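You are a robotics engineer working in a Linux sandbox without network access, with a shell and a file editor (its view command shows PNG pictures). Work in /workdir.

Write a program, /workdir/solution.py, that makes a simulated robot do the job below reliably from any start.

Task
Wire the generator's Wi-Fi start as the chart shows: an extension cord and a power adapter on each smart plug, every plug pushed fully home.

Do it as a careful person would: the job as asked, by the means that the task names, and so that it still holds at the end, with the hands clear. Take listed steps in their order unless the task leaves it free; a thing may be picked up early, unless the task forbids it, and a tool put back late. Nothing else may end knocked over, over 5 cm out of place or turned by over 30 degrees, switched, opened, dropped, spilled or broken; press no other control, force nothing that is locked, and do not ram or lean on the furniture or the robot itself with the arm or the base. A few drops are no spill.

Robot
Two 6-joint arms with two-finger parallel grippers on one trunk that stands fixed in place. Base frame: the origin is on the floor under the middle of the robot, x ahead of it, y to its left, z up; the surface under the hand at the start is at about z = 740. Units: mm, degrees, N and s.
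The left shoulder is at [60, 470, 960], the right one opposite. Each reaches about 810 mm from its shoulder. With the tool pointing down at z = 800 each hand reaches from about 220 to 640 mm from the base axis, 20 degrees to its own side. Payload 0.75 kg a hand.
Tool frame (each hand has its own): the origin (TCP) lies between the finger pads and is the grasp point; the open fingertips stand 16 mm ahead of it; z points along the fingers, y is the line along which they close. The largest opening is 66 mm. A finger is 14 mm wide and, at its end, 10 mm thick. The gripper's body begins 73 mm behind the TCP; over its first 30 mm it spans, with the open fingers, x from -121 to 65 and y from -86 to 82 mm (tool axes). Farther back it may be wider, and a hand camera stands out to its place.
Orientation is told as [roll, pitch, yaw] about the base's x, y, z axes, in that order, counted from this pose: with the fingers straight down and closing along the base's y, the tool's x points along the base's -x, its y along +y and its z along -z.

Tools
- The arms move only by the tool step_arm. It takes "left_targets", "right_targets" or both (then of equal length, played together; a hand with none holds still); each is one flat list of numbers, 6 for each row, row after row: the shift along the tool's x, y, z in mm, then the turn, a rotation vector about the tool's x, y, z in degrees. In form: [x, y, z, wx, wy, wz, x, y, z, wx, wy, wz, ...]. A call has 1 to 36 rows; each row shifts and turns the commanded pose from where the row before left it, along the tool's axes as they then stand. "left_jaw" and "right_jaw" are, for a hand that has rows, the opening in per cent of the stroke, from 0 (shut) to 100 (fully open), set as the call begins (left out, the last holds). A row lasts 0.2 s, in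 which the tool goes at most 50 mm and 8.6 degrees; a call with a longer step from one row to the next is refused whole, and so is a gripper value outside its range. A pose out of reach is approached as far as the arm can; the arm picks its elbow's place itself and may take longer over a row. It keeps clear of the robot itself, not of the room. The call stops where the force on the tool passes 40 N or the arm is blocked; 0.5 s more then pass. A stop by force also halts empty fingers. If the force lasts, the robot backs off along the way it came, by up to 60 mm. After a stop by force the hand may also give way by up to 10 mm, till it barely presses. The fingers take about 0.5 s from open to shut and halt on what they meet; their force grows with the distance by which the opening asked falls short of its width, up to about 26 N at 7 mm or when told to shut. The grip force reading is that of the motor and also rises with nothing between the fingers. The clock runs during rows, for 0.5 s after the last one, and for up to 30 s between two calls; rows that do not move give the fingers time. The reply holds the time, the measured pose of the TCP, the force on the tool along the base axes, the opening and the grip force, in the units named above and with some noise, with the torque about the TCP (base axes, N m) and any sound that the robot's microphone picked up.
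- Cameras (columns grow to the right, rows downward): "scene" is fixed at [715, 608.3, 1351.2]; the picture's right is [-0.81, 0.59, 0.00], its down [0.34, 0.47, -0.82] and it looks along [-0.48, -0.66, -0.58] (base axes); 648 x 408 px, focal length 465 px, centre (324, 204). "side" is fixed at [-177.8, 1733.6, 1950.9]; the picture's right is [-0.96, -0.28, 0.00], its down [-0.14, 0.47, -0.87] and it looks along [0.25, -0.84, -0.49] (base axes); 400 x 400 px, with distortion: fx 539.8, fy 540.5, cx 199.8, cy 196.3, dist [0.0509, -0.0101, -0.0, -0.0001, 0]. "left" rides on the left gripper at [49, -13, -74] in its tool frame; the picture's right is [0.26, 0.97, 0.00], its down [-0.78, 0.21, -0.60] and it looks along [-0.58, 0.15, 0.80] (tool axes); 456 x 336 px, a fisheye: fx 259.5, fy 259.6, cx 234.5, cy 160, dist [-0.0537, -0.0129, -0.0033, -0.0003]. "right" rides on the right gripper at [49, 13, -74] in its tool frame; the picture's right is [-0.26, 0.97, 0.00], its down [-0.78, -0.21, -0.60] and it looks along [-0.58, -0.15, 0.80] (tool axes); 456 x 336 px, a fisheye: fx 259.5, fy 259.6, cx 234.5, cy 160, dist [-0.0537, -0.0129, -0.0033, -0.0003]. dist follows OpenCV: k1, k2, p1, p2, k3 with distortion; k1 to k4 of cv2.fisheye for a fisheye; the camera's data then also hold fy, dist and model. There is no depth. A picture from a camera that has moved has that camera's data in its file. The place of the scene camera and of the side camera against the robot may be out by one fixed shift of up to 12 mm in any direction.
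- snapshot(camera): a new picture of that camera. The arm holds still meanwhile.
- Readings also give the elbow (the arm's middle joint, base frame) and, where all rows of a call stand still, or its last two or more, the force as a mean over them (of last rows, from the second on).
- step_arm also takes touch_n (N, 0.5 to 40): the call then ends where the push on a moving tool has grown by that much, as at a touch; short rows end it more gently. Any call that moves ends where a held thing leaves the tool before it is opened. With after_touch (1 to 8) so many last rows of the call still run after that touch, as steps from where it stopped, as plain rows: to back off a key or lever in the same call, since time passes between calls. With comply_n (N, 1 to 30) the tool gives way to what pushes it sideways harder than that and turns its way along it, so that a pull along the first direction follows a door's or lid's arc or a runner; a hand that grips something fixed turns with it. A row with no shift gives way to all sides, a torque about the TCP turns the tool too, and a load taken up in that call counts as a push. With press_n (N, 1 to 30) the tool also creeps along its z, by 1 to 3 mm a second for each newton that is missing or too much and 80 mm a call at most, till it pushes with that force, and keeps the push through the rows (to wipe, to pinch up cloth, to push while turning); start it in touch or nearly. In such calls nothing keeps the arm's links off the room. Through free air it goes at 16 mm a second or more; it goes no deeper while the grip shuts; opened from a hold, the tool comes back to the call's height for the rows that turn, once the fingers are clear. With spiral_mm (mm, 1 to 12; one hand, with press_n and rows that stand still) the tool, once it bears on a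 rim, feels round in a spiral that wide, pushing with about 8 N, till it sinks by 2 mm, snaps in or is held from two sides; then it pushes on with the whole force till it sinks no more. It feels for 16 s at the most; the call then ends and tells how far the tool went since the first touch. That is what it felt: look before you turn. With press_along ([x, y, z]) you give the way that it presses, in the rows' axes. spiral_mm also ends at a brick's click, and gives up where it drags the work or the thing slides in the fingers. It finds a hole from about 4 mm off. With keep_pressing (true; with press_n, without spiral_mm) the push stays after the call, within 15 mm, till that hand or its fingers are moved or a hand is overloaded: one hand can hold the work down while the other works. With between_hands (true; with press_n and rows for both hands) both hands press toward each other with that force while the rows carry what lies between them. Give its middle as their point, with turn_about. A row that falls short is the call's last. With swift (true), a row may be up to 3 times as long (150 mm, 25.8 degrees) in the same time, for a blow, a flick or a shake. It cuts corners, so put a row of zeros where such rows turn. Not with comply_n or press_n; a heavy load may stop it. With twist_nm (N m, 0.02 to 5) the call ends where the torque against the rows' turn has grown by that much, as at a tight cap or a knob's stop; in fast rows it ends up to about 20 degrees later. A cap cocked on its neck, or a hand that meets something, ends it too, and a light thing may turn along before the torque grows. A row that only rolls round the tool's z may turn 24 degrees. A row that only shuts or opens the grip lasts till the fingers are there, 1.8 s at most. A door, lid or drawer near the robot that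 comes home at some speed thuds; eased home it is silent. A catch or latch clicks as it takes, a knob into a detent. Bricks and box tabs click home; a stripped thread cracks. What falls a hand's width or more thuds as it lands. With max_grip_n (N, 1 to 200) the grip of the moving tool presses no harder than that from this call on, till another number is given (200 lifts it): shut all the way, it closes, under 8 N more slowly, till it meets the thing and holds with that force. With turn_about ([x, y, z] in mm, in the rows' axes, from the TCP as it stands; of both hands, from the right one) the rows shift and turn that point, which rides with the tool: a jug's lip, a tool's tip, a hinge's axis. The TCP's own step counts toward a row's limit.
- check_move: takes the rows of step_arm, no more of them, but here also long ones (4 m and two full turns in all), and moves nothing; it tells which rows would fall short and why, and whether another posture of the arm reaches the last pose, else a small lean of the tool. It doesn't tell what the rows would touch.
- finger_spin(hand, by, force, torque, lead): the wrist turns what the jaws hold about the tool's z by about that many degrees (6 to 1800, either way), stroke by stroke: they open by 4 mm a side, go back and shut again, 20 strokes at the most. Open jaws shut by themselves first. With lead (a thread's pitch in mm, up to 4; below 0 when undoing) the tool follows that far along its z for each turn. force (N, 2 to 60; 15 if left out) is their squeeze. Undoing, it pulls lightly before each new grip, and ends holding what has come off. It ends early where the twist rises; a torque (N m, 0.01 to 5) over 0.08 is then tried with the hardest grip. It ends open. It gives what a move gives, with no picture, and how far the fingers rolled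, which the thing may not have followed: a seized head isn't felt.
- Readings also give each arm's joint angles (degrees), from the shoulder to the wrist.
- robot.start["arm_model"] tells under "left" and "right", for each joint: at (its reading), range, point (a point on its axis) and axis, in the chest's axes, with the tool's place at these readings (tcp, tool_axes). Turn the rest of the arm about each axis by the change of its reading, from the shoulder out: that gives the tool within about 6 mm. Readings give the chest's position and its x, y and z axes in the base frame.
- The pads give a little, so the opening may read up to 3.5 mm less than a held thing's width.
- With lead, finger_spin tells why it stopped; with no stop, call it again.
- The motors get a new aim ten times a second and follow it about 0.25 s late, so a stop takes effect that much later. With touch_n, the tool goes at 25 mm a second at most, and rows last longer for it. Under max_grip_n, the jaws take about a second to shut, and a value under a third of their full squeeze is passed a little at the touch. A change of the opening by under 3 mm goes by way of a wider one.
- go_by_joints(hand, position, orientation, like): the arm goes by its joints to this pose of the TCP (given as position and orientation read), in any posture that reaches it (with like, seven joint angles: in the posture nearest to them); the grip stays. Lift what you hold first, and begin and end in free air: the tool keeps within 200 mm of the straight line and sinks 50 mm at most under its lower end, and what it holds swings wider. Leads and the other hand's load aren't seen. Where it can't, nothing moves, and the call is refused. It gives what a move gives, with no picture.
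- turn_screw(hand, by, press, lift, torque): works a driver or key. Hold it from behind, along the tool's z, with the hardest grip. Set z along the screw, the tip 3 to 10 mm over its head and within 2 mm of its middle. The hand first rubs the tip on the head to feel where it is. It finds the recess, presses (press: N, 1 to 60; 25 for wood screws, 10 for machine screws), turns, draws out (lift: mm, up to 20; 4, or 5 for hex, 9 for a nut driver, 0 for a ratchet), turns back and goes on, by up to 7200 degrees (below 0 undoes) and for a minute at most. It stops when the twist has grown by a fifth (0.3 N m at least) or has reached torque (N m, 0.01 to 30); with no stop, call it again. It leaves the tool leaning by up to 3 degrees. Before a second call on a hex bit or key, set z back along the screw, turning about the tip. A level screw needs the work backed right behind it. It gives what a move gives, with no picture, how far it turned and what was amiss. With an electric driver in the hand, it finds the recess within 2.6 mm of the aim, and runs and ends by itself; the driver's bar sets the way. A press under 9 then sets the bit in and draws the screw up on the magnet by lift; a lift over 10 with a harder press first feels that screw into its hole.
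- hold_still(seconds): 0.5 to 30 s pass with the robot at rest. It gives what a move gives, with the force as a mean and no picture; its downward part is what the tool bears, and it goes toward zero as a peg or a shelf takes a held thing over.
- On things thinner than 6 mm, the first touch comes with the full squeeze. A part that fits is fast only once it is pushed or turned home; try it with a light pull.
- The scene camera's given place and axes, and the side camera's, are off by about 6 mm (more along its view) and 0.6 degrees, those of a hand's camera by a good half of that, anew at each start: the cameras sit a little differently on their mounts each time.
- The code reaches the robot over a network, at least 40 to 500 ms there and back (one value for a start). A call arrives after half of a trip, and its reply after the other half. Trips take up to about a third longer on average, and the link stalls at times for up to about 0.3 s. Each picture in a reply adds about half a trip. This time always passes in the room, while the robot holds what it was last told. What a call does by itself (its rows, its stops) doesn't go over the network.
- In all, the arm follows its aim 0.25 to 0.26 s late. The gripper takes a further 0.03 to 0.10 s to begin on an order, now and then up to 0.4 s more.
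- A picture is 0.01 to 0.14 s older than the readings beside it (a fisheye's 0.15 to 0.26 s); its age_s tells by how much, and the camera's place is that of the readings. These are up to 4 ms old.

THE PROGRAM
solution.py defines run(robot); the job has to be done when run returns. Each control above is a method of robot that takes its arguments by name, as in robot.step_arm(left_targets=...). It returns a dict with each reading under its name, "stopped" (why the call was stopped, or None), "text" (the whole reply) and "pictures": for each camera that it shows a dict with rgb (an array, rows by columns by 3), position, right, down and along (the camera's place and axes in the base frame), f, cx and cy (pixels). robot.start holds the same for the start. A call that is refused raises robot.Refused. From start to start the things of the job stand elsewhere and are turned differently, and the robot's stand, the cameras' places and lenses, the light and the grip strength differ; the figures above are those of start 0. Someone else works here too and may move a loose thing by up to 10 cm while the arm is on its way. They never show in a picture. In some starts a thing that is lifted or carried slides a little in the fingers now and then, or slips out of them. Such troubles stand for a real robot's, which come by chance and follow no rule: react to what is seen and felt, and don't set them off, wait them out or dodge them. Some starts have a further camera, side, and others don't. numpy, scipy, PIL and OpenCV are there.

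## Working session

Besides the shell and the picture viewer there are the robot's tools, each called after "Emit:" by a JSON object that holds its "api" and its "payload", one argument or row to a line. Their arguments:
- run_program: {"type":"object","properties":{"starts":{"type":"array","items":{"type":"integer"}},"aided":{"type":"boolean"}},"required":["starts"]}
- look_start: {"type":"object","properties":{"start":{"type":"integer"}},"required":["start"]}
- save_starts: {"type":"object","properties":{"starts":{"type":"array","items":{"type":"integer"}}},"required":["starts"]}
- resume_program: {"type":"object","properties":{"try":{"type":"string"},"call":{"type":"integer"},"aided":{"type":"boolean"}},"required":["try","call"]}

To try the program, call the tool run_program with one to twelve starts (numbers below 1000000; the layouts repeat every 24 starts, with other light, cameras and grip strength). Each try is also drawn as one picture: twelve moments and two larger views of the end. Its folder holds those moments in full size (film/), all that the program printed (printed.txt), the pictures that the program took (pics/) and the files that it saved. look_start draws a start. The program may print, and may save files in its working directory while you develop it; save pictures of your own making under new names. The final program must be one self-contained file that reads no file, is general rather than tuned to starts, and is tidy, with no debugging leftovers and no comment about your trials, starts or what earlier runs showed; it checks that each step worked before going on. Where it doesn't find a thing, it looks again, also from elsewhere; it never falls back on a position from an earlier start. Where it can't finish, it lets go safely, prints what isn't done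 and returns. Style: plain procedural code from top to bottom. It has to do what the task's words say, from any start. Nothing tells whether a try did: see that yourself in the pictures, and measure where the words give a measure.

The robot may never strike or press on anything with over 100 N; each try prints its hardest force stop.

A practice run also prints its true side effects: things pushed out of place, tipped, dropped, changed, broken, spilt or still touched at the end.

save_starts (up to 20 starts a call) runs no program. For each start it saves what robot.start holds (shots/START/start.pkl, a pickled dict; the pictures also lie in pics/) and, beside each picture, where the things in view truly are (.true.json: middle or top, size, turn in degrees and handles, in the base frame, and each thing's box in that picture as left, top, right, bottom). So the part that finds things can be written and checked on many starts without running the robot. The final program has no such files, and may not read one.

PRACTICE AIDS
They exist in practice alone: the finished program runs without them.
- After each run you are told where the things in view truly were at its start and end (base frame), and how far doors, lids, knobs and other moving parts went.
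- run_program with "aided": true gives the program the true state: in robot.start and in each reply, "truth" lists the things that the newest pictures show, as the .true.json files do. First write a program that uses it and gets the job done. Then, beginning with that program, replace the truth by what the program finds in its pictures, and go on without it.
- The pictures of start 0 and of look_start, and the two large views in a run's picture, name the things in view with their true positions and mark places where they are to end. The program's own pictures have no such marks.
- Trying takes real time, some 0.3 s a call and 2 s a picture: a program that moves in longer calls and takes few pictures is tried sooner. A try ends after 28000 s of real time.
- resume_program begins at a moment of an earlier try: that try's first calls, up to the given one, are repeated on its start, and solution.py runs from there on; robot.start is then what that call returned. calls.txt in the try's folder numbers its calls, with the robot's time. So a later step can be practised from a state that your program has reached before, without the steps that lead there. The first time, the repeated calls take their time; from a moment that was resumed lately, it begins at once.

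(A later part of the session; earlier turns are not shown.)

View /workdir/v/a.png

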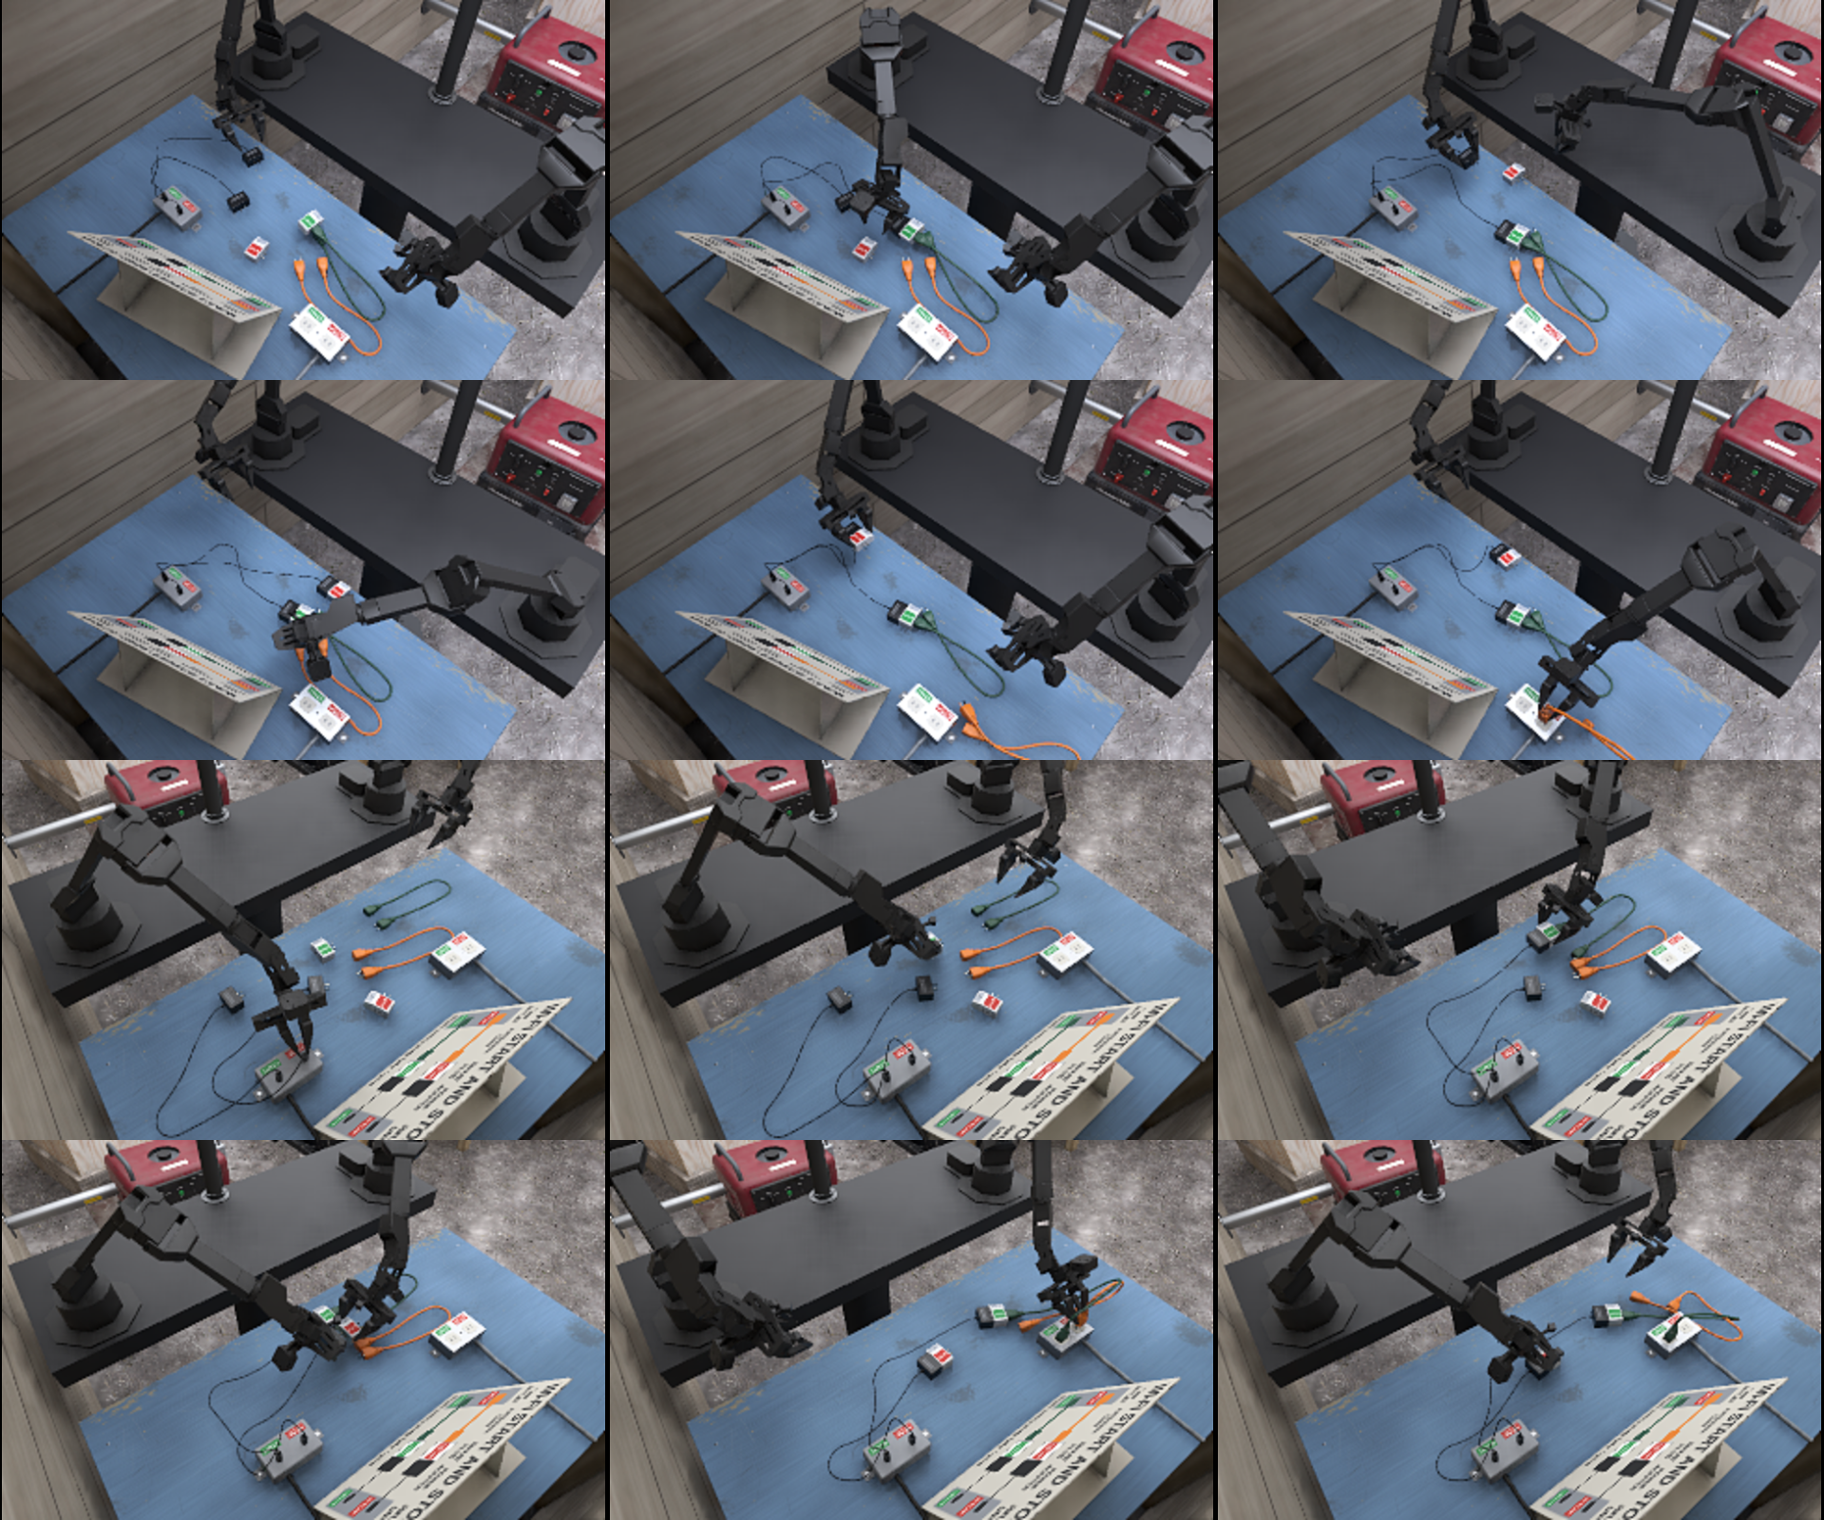

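```bash
cd /workdir && wc -l src/*.py && cat src/a_geom.py src/b_shapes.py
```

```text
   59 src/a_geom.py
  140 src/b_shapes.py
  231 src/c_vision.py
  122 src/d_detect.py
  181 src/e_arms.py
  136 src/f_room.py
  218 src/g_look.py
  220 src/h_handle.py
  182 src/i_insert.py
   41 src/j_run.py
 1530 total
from collections import namedtuple
from functools import cache
from itertools import permutations, product

import cv2
import numpy as np
from scipy.optimize import least_squares
from scipy.spatial import ConvexHull
from scipy.spatial.transform import Rotation


# ---------------------------------------------------------------- poses

def turn(vector):
    """Rotation matrix of a rotation vector in degrees."""
    return cv2.Rodrigues(np.radians(np.array(vector, float)))[0]


def angles(R):
    """Rotation vector in degrees of a rotation matrix."""
    return Rotation.from_matrix(R[:3, :3]).as_rotvec(degrees=True)


def pose(position=(0, 0, 0), rotation=(0, 0, 0)):
    """4 x 4 pose from a position and a rotation matrix or vector."""
    T = np.eye(4)
    T[:3, :3] = rotation if np.ndim(rotation) == 2 else turn(rotation)
    T[:3, 3] = position
    return T


def inverse(T):
    return pose(-T[:3, :3].T @ T[:3, 3], T[:3, :3].T)


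def carry(T, points):
    return np.asarray(points, float) @ T[:3, :3].T + T[:3, 3]


def step(six):
    """The pose of a small shift and turn, and below its reverse."""
    return pose(six[:3], six[3:])


def offset(T):
    return np.r_[T[:3, 3], angles(T)]


def length(v):
    return float(np.linalg.norm(v))


def wrap(degrees):
    return (degrees + 180) % 360 - 180


def heading(T):
    return np.degrees(np.arctan2(T[1, 0], T[0, 0]))



# ---------------------------------------------------------------- the things, in mm
# A shape is a set of convex solids and flat marks, with spots that show (1) or lack (-1) a material when it lies flat.
# A connector's x axis points the way it is pushed in (a socket's: the way it faces) from the middle of its
# mating face. A box's z axis points out of its sockets.

def corners(wide, high, radius):
    """Outline of a rectangle with rounded corners, from its half sizes."""
    arc = np.radians(np.linspace(0, 90, 5))
    return np.array([(sx * (wide - radius) + radius * np.cos(a), sy * (high - radius) + radius * np.sin(a))
                     for k, (sx, sy) in enumerate([(1, 1), (-1, 1), (-1, -1), (1, -1)]) for a in arc + k * np.pi / 2])


def loft(*sections):
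    """A solid through cross sections (x, half width, half height, corner radius)."""
    return np.array([(x, y, z) for x, *size in sections for y, z in corners(*size)])


def block(low, high, radius):
    """A box with rounded edges."""
    middle, half = np.add(low, high) / 2, np.subtract(high, low) / 2
    return middle + loft(*[(way * (half[0] - radius + radius * np.sin(a)), half[1] - cut, half[2] - cut, radius - cut)
                           for way in (-1, 1) for a in np.radians([0, 30, 60, 85])
                           for cut in [radius * (1 - np.cos(a))]])


def rod(*sections):
    return loft(*[(x, radius, radius, radius - .01) for x, radius in sections])


def patch(x0, x1, y0, y1, z):
    return np.array([(x0, y0, z), (x1, y0, z), (x1, y1, z), (x0, y1, z)], float)


def plate(y, *size):
    return np.c_[corners(*size) + (0, y), np.zeros(20)]


def spots(material, sign, xs, ys, z):
    return [((x, y, z), material, sign) for x in xs for y in ys]


def slots(x, way):
    return [(np.array([(x, y - 1.3, -3.9), (x, y + 1.3, -3.9), (x, y + 1.3, 3.9), (x, y - 1.3, 3.9)])[::way], 'hole')
            for y in (-6.35, 6.35)]


BLADES = [(patch(0, 15.2, y - .8, y + .8, 3.15), 'white') for y in (-6.35, 6.35)]
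SOCKET_GAP = 31.1


def cord_end(mix, prongs):
    body = loft((0, 12.2, 9.65, 4.3), (-1.1, 13.3, 10.75, 5.4), (-19.7, 13.25, 10.15, 4.8), (-31.1, 9.7, 8.1, 5.45))
    tail = loft((-31.1, 9.85, 8.7, 5.45), (-51.4, 6, 6, 5.99))
    return {'solids': [(body, mix), (tail, mix), (rod((-50, 4), (-60, 5)), None)] + (BLADES if prongs else []),
            'marks': [] if prongs else slots(0, 1), 'rest': 10.5,
            'spots': spots(mix, 1, (-4, -11, -18, -25), (-7, 0, 7), 3) + spots(mix, 1, (-32, -39, -46), (0,), 3)
            + spots(mix, -1, (-4, -18), (-20, 20), 3) + spots(mix, -1, (-44, -56), (-14, 14), 3)
            + spots(mix, -1, (8,), (-9, 0, 9), 3)}


def smart_plug(mix):
    body = np.vstack([block((-37.1, -25.8, -15.5), (0, 19.8, 15.85), 2.85),
                      block((-37.1, -23.8, -13.9), (0, 35.95, 9.8), 2.85)])
    return {'solids': [(body, 'white')] + BLADES,
            'marks': [(patch(-34, -3.25, -19.45, 10.2, 15.95), mix)] + slots(-37.1, -1), 'rest': 15.5,
            'spots': spots(mix, 1, (-30, -25, -12, -7), (-15, -5, 6), 15)
            + spots('white', 1, (-30, -18, -7), (15, 22, 29), 15) + spots('bench', 1, (-52, 14), (-18, 22), 0)
            + spots('bench', 1, (-18,), (-38, 48), 0)}


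def adapter():
    return {'solids': [(block((-35.9, -27.7, -15), (0, 27.7, 15), 2.4), 'black'),
                       (rod((-35.9, 3.5), (-47, 2.5)), None)] + BLADES, 'marks': [], 'rest': 15.,
            'spots': spots('black', 1, (-32, -18, -4), (-24, -10, 10, 24), 3) + spots('black', 1, (-42, -47), (0,), 3)
            + spots('black', -1, (-47, 11), (-20, 20), 3) + spots('black', -1, (-28, -8), (-39, 39), 3)
            + spots('black', -1, (8, 13), (0,), 3)}


def barrel():
    body = loft((0, 5.5, 5.5, 2), (-.85, 6.3, 6.3, 2.8), (-25, 6.3, 6.3, 2.8), (-25.85, 5.5, 5.5, 2))
    return {'solids': [(body, 'black'), (rod((-25.85, 3.7), (-37, 2)), 'black'),
                       (rod((0, 1.4), (7.3, 1.4), (8.5, .4)), 'white'), (rod((-36, 1.6), (-43, 2)), None)],
            'marks': [], 'rest': 6.4,
            'spots': spots('black', 1, (-3, -9, -16, -22), (-3, 3), 2) + spots('black', 1, (-29, -34), (0,), 2)
            + spots('black', -1, (-4, -14, -24), (-12, 12), 2) + spots('black', -1, (-36,), (-9, 9), 2)
            + spots('black', -1, (6, 11), (0,), 2)}


def labels(x):
    """START lies toward a box's -y, STOP toward its +y."""
    return [(patch(x, x + 16.85, y - 21.95, y + 21.95, .1), mix)
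            for y, mix in ((-SOCKET_GAP, 'green'), (SOCKET_GAP, 'red'))]


def label_spots(x):
    return (spots('green', 1, (x + 2.5, x + 14.5), (-49, -37, -25, -13), 0)
            + spots('red', 1, (x + 2.5, x + 14.5), (13, 25, 37, 49), 0) + spots('bench', -1, (-15, 20), (-54, 0, 54), 0))


def outlet():
    marks = labels(-40.45)
    for y in (-SOCKET_GAP, SOCKET_GAP):
        marks += [(patch(-3.9, 3.9, y + side - 1.35, y + side + 1.35, 0), 'hole') for side in (-6.35, 6.35)]
        marks += [(plate(y, 16.05, 18.55, 11.65), 'bright')]
    return {'solids': [(block((-44.75, -61.85, -38.2), (28.8, 61.85, .1), 1.1), 'white')], 'marks': marks,
            'rest': 38.2, 'spots': label_spots(-40.45)}


def relay():
    holes = [(plate(y, 3.07, 3.07, 3.06), 'hole') for y in (-SOCKET_GAP, SOCKET_GAP)]
    return {'solids': [(block((-47.5, -62.25, -37.45), (26.95, 62.25, 0), 4.85), 'white')],
            'marks': labels(-39.45) + holes, 'rest': 37.45, 'spots': label_spots(-39.45)}


def chart():
    """The easel, from the middle of its lower front edge."""
    across = range(-195, 196, 30)
    return {'solids': [(np.array([(x, y, z) for x, z in ((0, 0), (153, 265), (193, 0)) for y in (-210., 210)]), None)],
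            'marks': [], 'rest': 0.,
            'spots': spots('card', 1, (4,), across, 7) + spots('card', -1, (-7,), across, 0)
            + [spot for z in (7, 40, 80) for spot in spots('card', 1, (.58 * z,), (-203, -190, 190, 203), z)
               + spots('card', -1, (.58 * z,), (-230, -217, 217, 230), z)]}


def fingers(opening):
    """The two fingers in the tool's axes. Only their tips are matched; the rest just hides things."""
    tip = [(-1.87, .1, 17.02), (8.17, .1, 17.02), (7.62, 2.09, 18.13)]
    waist = [(16, 18.3, -22), (-6.5, 11.35, -22), (-15.7, 3.85, -22), (11.85, 4.9, -22)]
    base = [(-26.3, 6.75, -52), (14, 7.75, -45), (19.7, 26, -40), (-10, 20, -52)]
    root = [(x, y, z) for x, z in ((24, -40), (31, -52), (25, -75), (-20, -75), (-22, -52)) for y in (7, 32)]
    return {'solids': [(np.add(points, (0, opening / 2, 0)) * (1, side, 1), mix) for side in (1, -1)
                       for points, mix in ((tip + waist, 'black'), (waist + base, None), (root, None))], 'marks': []}


SHAPES = {'green socket': cord_end('moss', False), 'green plug': cord_end('moss', True),
          'orange socket': cord_end('orange', False), 'orange plug': cord_end('orange', True),
          'green smart plug': smart_plug('green'), 'red smart plug': smart_plug('red'),
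          'adapter': adapter(), 'barrel': barrel(), 'outlet': outlet(), 'relay': relay(), 'chart': chart()}
```

```bash
cd /workdir && cat src/c_vision.py src/d_detect.py
```

```text
# ---------------------------------------------------------------- pictures

# Mixes of red, green and blue that are higher inside a material than around it.
MIXES = {'orange': (.6, 0, -.6), 'red': (.8, -.8, 0), 'green': (-.6, 1.2, -.6), 'moss': (-.3, .9, -1.1),
         'black': (-.15, -.15, -.5), 'white': (1.2, 0, -.6), 'bright': (.5, .5, 0), 'hole': (-.4, -.4, 0)}
BENCH_COLOUR = np.array([.8, 1., 1.21])


def develop(picture):
    """A picture with its colours scaled to those of the bench, and its lens."""
    rgb = np.asarray(picture['rgb'], np.float32)
    r, g, b = cv2.split(rgb + 6)
    bench = (b > 1.25 * r) & (g > 1.08 * r) & (b > 1.03 * g) & (g > 50)
    level = np.median(rgb[bench], axis=0) if bench.mean() > .02 else BENCH_COLOUR * 130
    gain = BENCH_COLOUR / level
    if level[2] > 235:
        gain[:] = gain[1]
    return {'rgb': rgb * gain.astype(np.float32), 'maps': {},
            'f': np.array([picture['f'], picture['fy']]), 'centre': np.array([picture['cx'], picture['cy']]),
            'dist': np.array(picture['dist'], float), 'blank': cv2.dilate(blank_corners(rgb), np.ones((9, 9)))}


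def blank_corners(rgb):
    """Where the picture ends: its rim and the corners outside the lens's circle."""
    rows, cols = np.indices(rgb.shape[:2])
    outside = np.hypot(rows - rgb.shape[0] / 2, cols - rgb.shape[1] / 2) > 246
    outside[[0, -1]] = outside[:, [0, -1]] = True
    return outside.astype(np.uint8)


def mix_map(view, mix, blur=.6):
    if (mix, blur) not in view['maps']:
        view['maps'][mix, blur] = cv2.GaussianBlur(view['rgb'] @ np.float32(MIXES[mix]), (0, 0), blur)
    return view['maps'][mix, blur]


def sample(image, pixels):
    flat = np.float32(pixels).reshape(-1, 2)
    count = len(flat)
    flat = np.resize(flat, (count // 256 + 1, 256, 2))
    values = cv2.remap(image, flat, None, cv2.INTER_LINEAR, borderMode=cv2.BORDER_REPLICATE)
    return values.reshape(-1, *image.shape[2:])[:count].reshape(*pixels.shape[:-1], *image.shape[2:])


def project(view, points):
    """Pixels of points given in the camera's axes."""
    across = np.hypot(points[..., 0], points[..., 1]) + 1e-9
    angle = np.minimum(np.arctan2(across, points[..., 2]), 1.45)
    bent = angle * np.polyval(np.r_[view['dist'][::-1], 1], angle ** 2)
    return points[..., :2] * (bent / across)[..., None] * view['f'] + view['centre']


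def rays(view, pixels):
    flat = (np.asarray(pixels, float) - view['centre']) / view['f']
    bent = np.hypot(flat[..., 0], flat[..., 1]) + 1e-9
    angle = bent
    for _ in range(8):
        angle = np.minimum(bent / np.polyval(np.r_[view['dist'][::-1], 1], angle ** 2), 1.45)
    return np.concatenate([flat * (np.sin(angle) / bent)[..., None], np.cos(angle)[..., None]], -1)


def in_picture(view, pixels):
    return sample(view['blank'], pixels) == 0


# ---------------------------------------------------------------- fitting shapes to pictures

def rim(points):
    """Indices of the corners on the outline of a convex solid, and the planes through the lens that bound it."""
    flat = points[:, :2] / np.maximum(points[:, 2:], .1 * np.hypot(points[:, :1], points[:, 1:2]) + 1e-3)
    corners = cv2.convexHull(np.float32(flat), returnPoints=False)[:, 0]
    lines = np.c_[flat[corners], np.ones(len(corners))]
    planes = np.cross(lines, np.roll(lines, -1, 0))
    return corners, planes / (np.linalg.norm(planes, axis=1, keepdims=True) + 1e-12)


def covers(shape, T):
    """What a shape at T in the camera's axes hides."""
    solids = [carry(T, solid) for solid, _ in shape['solids']]
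    return [rim(points)[1] for points in solids if points[:, 2].max() > 5]


def hidden(points, covering, margin):
    """Which points lie in the picture within the given outlines, widened by a margin in radians."""
    directions = points / np.linalg.norm(points, axis=-1, keepdims=True)
    result = np.zeros(points.shape[:-1], bool)
    for planes in covering:
        result |= (directions @ planes.T).min(-1) > -margin
    return result


def outline(view, shape, T, covering=(), spacing=3.):
    """Points on the visible edges of a shape at T: in its own axes, in pixels, with the outward normal."""
    solids = [(solid, mix, *rim(carry(T, solid))) for solid, mix in shape['solids']]
    eye = inverse(T)[:3, 3]
    loops = [(solid[corners], mix, [s[3] for s in solids if s[0] is not solid])
             for solid, mix, corners, _ in solids if mix]
    for mark, mix in shape['marks']:
        facing = np.cross(mark, np.roll(mark, -1, 0)).sum(0)
        sight = eye - mark.mean(0)
        if facing @ sight > .25 * length(facing) * length(sight):
            loops.append((mark[::-1], mix, [s[3] for s in solids[1:]]))
    found = []
    for number, (loop, mix, others) in enumerate(loops):
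        sides = np.roll(loop, -1, 0) - loop
        pixels = project(view, carry(T, loop))
        run = np.r_[0, np.cumsum(np.linalg.norm(np.roll(pixels, -1, 0) - pixels, axis=1) + 1e-6)]
        count = int(np.clip(run[-1] / spacing, 6, 300))
        place = np.interp((np.arange(count) + .5) * run[-1] / count, run, np.arange(len(run)))
        side = place.astype(int)
        points = loop[side] + sides[side] * (place - side)[:, None]
        seen = carry(T, points)
        pixels = project(view, seen)
        along = project(view, carry(T, points + sides[side] * 1e-3)) - pixels
        normals = along[:, ::-1] * [1, -1] / (np.linalg.norm(along, axis=1, keepdims=True) + 1e-12)
        own = ~hidden(seen, others, .004)
        shown = in_picture(view, pixels) & ~hidden(seen, covering, .012) & (seen[:, 2] > 10)
        found.append((points[own], pixels[own], normals[own], np.full(own.sum(), mix), shown[own],
                      np.full(own.sum(), number)))
    points, pixels, normals, mixes, shown, numbers = (np.concatenate(part) for part in zip(*found))
    return {'points': points[shown], 'pixels': pixels[shown], 'normals': normals[shown], 'mixes': mixes[shown],
            'loops': numbers[shown], 'share': shown.mean()}


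def find_edges(view, edge, reach):
    """For each outline point, how far outward the picture's edge lies, and how clear it is (0 to 1)."""
    shifts = np.arange(-2 * reach - 1.5, 2 * reach + 1.6, .5)
    lines = edge['pixels'][:, None] + edge['normals'][:, None] * shifts[:, None]
    profile = np.zeros(lines.shape[:2], np.float32)
    for mix in set(edge['mixes']):
        chosen = edge['mixes'] == mix
        profile[chosen] = sample(mix_map(view, mix), lines[chosen])
    drop = profile[:, :-3] - profile[:, 3:]
    shifts = (shifts[:-3] + shifts[3:]) / 2
    before, middle, after = drop[:, :-2], drop[:, 1:-1], drop[:, 2:]
    merit = np.where((middle >= before) & (middle > after), np.clip(middle, 0, .3), 0)
    best = np.argmax(merit * np.exp(-.5 * (shifts[1:-1] / reach) ** 2), axis=1)
    row = np.arange(len(best))
    a, b, c = before[row, best], middle[row, best], after[row, best]
    fine = np.clip(.25 * (c - a) / np.maximum(2 * b - a - c, 1e-6), -.25, .25)
    return shifts[1:-1][best] + fine, np.clip((merit[row, best] - .02) / .1, 0, 1)


def edge_equations(view, shape, T, covering, reach):
    """Normal equations for a step of the shape in its own axes, and how well its outline matches."""
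    edge = outline(view, shape, T, covering)
    if len(edge['points']) < 8:
        return np.zeros((6, 6)), np.zeros(6), 0., 0.
    miss, clear = find_edges(view, edge, reach)
    seen = carry(T, edge['points'])
    slope = np.stack([np.sum((project(view, seen + .01 * T[:3, i]) - edge['pixels']) * edge['normals'], 1)
                      for i in range(3)], 1) / .01
    J = np.c_[slope, np.radians(np.cross(edge['points'], slope))]
    weight = clear / (1 + (miss / (.6 * reach)) ** 2) ** 2 / (.7 + .35 * reach) ** 2
    match = np.mean(clear * np.exp(-.5 * miss ** 2))
    return (J.T * weight) @ J, (J.T * weight) @ miss, match, edge['share']


def fit(view, shape, T, spread, covering=(), prior=None, reaches=(5, 4, 3, 2, 1.5, 1, 1)):
    """Refines a shape's pose in the camera's axes. The prior pose holds within the spread (mm, degrees)."""
    prior = T if prior is None else prior
    stiffness = np.diag(1 / np.square(np.array(spread, float)))
    for reach in reaches:
        H, g, match, share = edge_equations(view, shape, T, covering, reach)
        T = T @ step(np.linalg.solve(H + stiffness, g + stiffness @ offset(inverse(T) @ prior)))
    return {'T': T, 'match': match, 'share': share, 'H': H}


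def search(view, shape, poses, radius, covering=(), keep=4):
    """The best matches among the given poses, each shifted across the picture by up to radius pixels."""
    stride = 2 if radius < 40 else 3
    grid = np.arange(-(radius // stride), radius // stride + 1, dtype=int) * stride
    shifts = np.stack(np.meshgrid(grid, grid), -1).reshape(-1, 2)
    shifts = shifts[np.hypot(*shifts.T) <= radius]
    pad = int(radius) + 2
    width = view['blank'].shape[1] + 2 * pad
    slopes, results = {}, []
    for T in poses:
        edge = outline(view, shape, T, covering, spacing=5.)
        if len(edge['points']) < 8:
            continue
        index = (np.round(edge['pixels']).astype(int) + pad) @ [1, width]
        total = 0
        for mix in set(edge['mixes']):
            if mix not in slopes:
                smooth = mix_map(view, mix, 1.5)
                slopes[mix] = [np.pad(np.gradient(smooth, axis=axis) * (view['blank'] == 0), pad).ravel()
                               for axis in (1, 0)]
            chosen = edge['mixes'] == mix
            where = index[chosen, None] + shifts @ [1, width]
            dx, dy = slopes[mix][0][where], slopes[mix][1][where]
            nx, ny = np.float32(edge['normals'][chosen].T[..., None])
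            drop = -(dx * nx + dy * ny) - .7 * np.abs(dx * ny - dy * nx)
            total = total + np.clip(drop / .05, 0, 1).sum(0)
        best = np.argmax(total)
        middle = carry(T, edge['points'].mean(0))
        moved = rays(view, project(view, middle) + shifts[best]) * length(middle)
        results.append((total[best] / (len(index) + 8), pose(moved - middle) @ T))
    return [T for _, T in sorted(results, key=lambda result: -result[0])[:keep]]


def adjoint(T):
    """Turns a small step taken before T into the same step taken after it."""
    R = T[:3, :3].T
    return np.block([[R, R @ np.radians(np.cross(T[:3, 3], np.eye(3)))], [np.zeros((3, 3)), R]])


def fit_pair(views, shapes, poses, priors, spreads):
    """Fits two shapes in one or two views. The poses are the second shape in the first one's axes, the first shape
    in the first view and, with two views, the second shape in the second view."""
    stiffness = np.diag(1 / np.square(np.ravel(spreads).astype(float)))
    for reach in (8, 6, 4, 3, 2, 1.5, 1, 1):
        H = stiffness.copy()
        g = stiffness @ np.concatenate([offset(inverse(T) @ prior) for T, prior in zip(poses, priors)])
        matches = []
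        for k, view in enumerate(views):
            across = inverse(poses[0]) if k else poses[0]
            own, other = np.zeros((2, 6, len(H)))
            own[:, 6 * k + 6:6 * k + 12] = np.eye(6)
            other[:, 6 * k + 6:6 * k + 12] = adjoint(across)
            other[:, :6] = -adjoint(across) if k else np.eye(6)
            sightings = [(shapes[k], poses[k + 1], own), (shapes[1 - k], poses[k + 1] @ across, other)]
            for (shape, T, J), beside in zip(sightings, sightings[::-1]):
                in_front = len(views) == 1 and shape is shapes[0]
                covering = view['covering'] + ([] if in_front else covers(*beside[:2]))
                h, pull, match, _ = edge_equations(view, shape, T, covering, reach)
                H += J.T @ h @ J
                g += J.T @ pull
                matches.append(match)
        poses = [T @ step(change) for T, change in zip(poses, np.linalg.solve(H, g).reshape(-1, 6))]
    return poses, matches


# ---------------------------------------------------------------- finding shapes on the bench

BENCH = 740.
CELL = 3.
GRID = np.stack(np.meshgrid(np.arange(150, 801, CELL), np.arange(-600, 541, CELL), indexing='ij'), -1)


def materials(view):
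    """For each material, where the picture shows it."""
    if 'materials' not in view:
        r, g, b = cv2.split(np.log(cv2.GaussianBlur(view['rgb'], (0, 0), .6) + .05))
        warm, sunny, light = r - g, g - b, (r + g + b) / 3
        greenish = (sunny - warm > .22) & (warm < -.08) & (sunny > .02)
        plain = (abs(warm) < .16) & (abs(sunny) < .2) & (warm + sunny > -.24)
        view['materials'] = {
            'orange': (warm > .1) & (sunny > .25), 'red': (warm > .22) & (sunny < .25),
            'green': greenish & (g > -.1), 'moss': greenish & (g < .3), 'white': plain & (light > .15),
            'black': (light < -.75) & ~greenish | plain & (light < .25),
            'card': (abs(warm - .03) < .1) & (abs(sunny - .12) < .17) & (light > -.15),
            'bench': (warm + sunny < -.24) & (sunny < -.05) & (light > -.75)}
    return view['materials']


def plan_view(view, material, height):
    """A map of the plane at this height: 1 where it shows the material, -1 where not, 0 where it is out of sight."""
    if height not in view['maps']:
        seen = carry(inverse(view['camera']), np.dstack([GRID, np.full(GRID.shape[:2], BENCH + height)]))
        pixels = project(view, seen)
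        view['maps'][height] = pixels, (sample(view['masked'], pixels) == 0) & (seen[..., 2] > 30)
    pixels, shown = view['maps'][height]
    return np.int8(shown) * (2 * np.int8(sample(np.uint8(materials(view)[material]), pixels)) - 1)


def tally(view, shape, yaws):
    """How well the shape's spots agree with the picture, from -1 to 1, for each yaw and cell of the grid."""
    pad = int(max(length(point) for point, _, _ in shape['spots']) / CELL) + 2
    planes = {key: np.pad(plan_view(view, key[0], key[1] + shape['rest']), pad)
              for key in {(material, point[2]) for point, material, _ in shape['spots']}}
    scores = np.zeros((len(yaws), *GRID.shape[:2]), np.int8)
    for score, yaw in zip(scores, yaws):
        R = turn((0, 0, yaw))
        for point, material, sign in shape['spots']:
            i, j = np.round((R @ point)[:2] / CELL).astype(int) + pad
            score += sign * planes[material, point[2]][i:i + score.shape[0], j:j + score.shape[1]]
    return scores / np.float32(len(shape['spots']))


def candidates(view, shape, count):
    """Poses in which the shape may lie, by its colours."""
    yaws = np.arange(0, 360, 10)
    scores = tally(view, shape, yaws)
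    for _ in range(count):
        k, i, j = np.unravel_index(np.argmax(scores), scores.shape)
        if scores[k, i, j] < .4:
            return
        yield pose((*GRID[i, j], BENCH + shape['rest']), (0, 0, yaws[k]))
        scores[np.arange(k - 4, k + 5) % len(yaws), max(i - 7, 0):i + 8, max(j - 7, 0):j + 8] = 0


def colour_share(view, shape, T, sign=1):
    """The share of the shape's visible spots of this sign that agree with the picture."""
    chosen = [spot for spot in shape['spots'] if spot[2] == sign and spot[1] != 'bench']
    pixels = project(view, carry(T, np.reshape([point for point, _, _ in chosen], (-1, 3))))
    cols, rows = np.clip(np.round(pixels).astype(int), 0, np.subtract(view['masked'].shape[::-1], 1)).T
    agree = [materials(view)[material][row, col] == (sign > 0)
             for (_, material, _), row, col in zip(chosen, rows, cols) if not view['masked'][row, col]]
    return np.mean(agree) if agree else float(sign < 0)


def refine(view, shape, guess, radius, spread, turns=((0, 0, 0),), covering=()):
    """The best fit of a shape near a guess in the base frame, searched within a radius in pixels."""
    start = inverse(view['camera']) @ guess
    covering = view['covering'] + list(covering)
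    poses = [start @ pose(rotation=vector) for vector in turns]
    if radius:
        poses = search(view, shape, poses, radius, covering, keep=2)
    fits = [fit(view, shape, T, spread, covering) for T in poses]
    best = max(fits, key=lambda found: found['match'], default={'T': start, 'match': 0., 'share': 0.})
    return {**best, 'view': view}


def seen_pose(found):
    return found['view']['camera'] @ found['T']


def grounded(shape, found):
    """A sighting's pose, slid along the line of sight toward the bench by as much as its distance may be wrong."""
    T = seen_pose(found)
    sight = middle(shape, T) - found['view']['camera'][:3, 3]
    height = middle(shape, T)[2] - BENCH - shape['rest']
    return pose(sight * np.clip(height / max(-sight[2], 1), -.04, .025)) @ T


def middle(shape, T):
    return carry(T, shape['solids'][0][0].mean(0) * (1, 1, 0))


def prong_match(found):
    """From -1 to 1: whether a pair of prongs shows in front of a cord's end."""
    covering = found['view']['covering'] + covers(SHAPES['green socket'], found['T'])
    match, share = edge_equations(found['view'], {'solids': BLADES, 'marks': []}, found['T'], covering, 1.)[2:]
    return np.clip((match - .3) * 4, -1, 1) * share


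def detect(view, shape, round_shape, expected):
    """Fits of the shape where it is expected or its colours suggest it. A round shape may lie on its side or askew."""
    turns = [(roll, 0, yaw) for yaw in (-8, 0, 8) for roll in ((0, 90) if round_shape else (0,))]
    spread = (12, 12, 12, 10, 6, 12) if round_shape else (12, 12, 12, 3, 3, 12)
    about_face = pose(middle(shape, np.eye(4)) * (2, 2, 0), (0, 0, 180))
    results = []
    for guess in [*expected, *candidates(view, shape, 5)]:
        found = refine(view, shape, guess, 8, spread, turns)
        if found['match'] > .45 and not round_shape:
            found = max(found, refine(view, shape, seen_pose(found) @ about_face, 0, spread), key=lambda f: f['match'])
        if found['match'] > .5 and found['share'] > .55 and colour_share(view, shape, found['T']) > .55:
            sight = seen_pose(found)[:3, 3] - view['camera'][:3, 3]
            steep = min(1, -sight[2] / length(sight) + .2)
            apart = min(1, colour_share(view, shape, found['T'], -1) + .25)
            results.append({**found, 'quality': found['match'] * found['share'] ** .5 * steep * apart})
    return results
```

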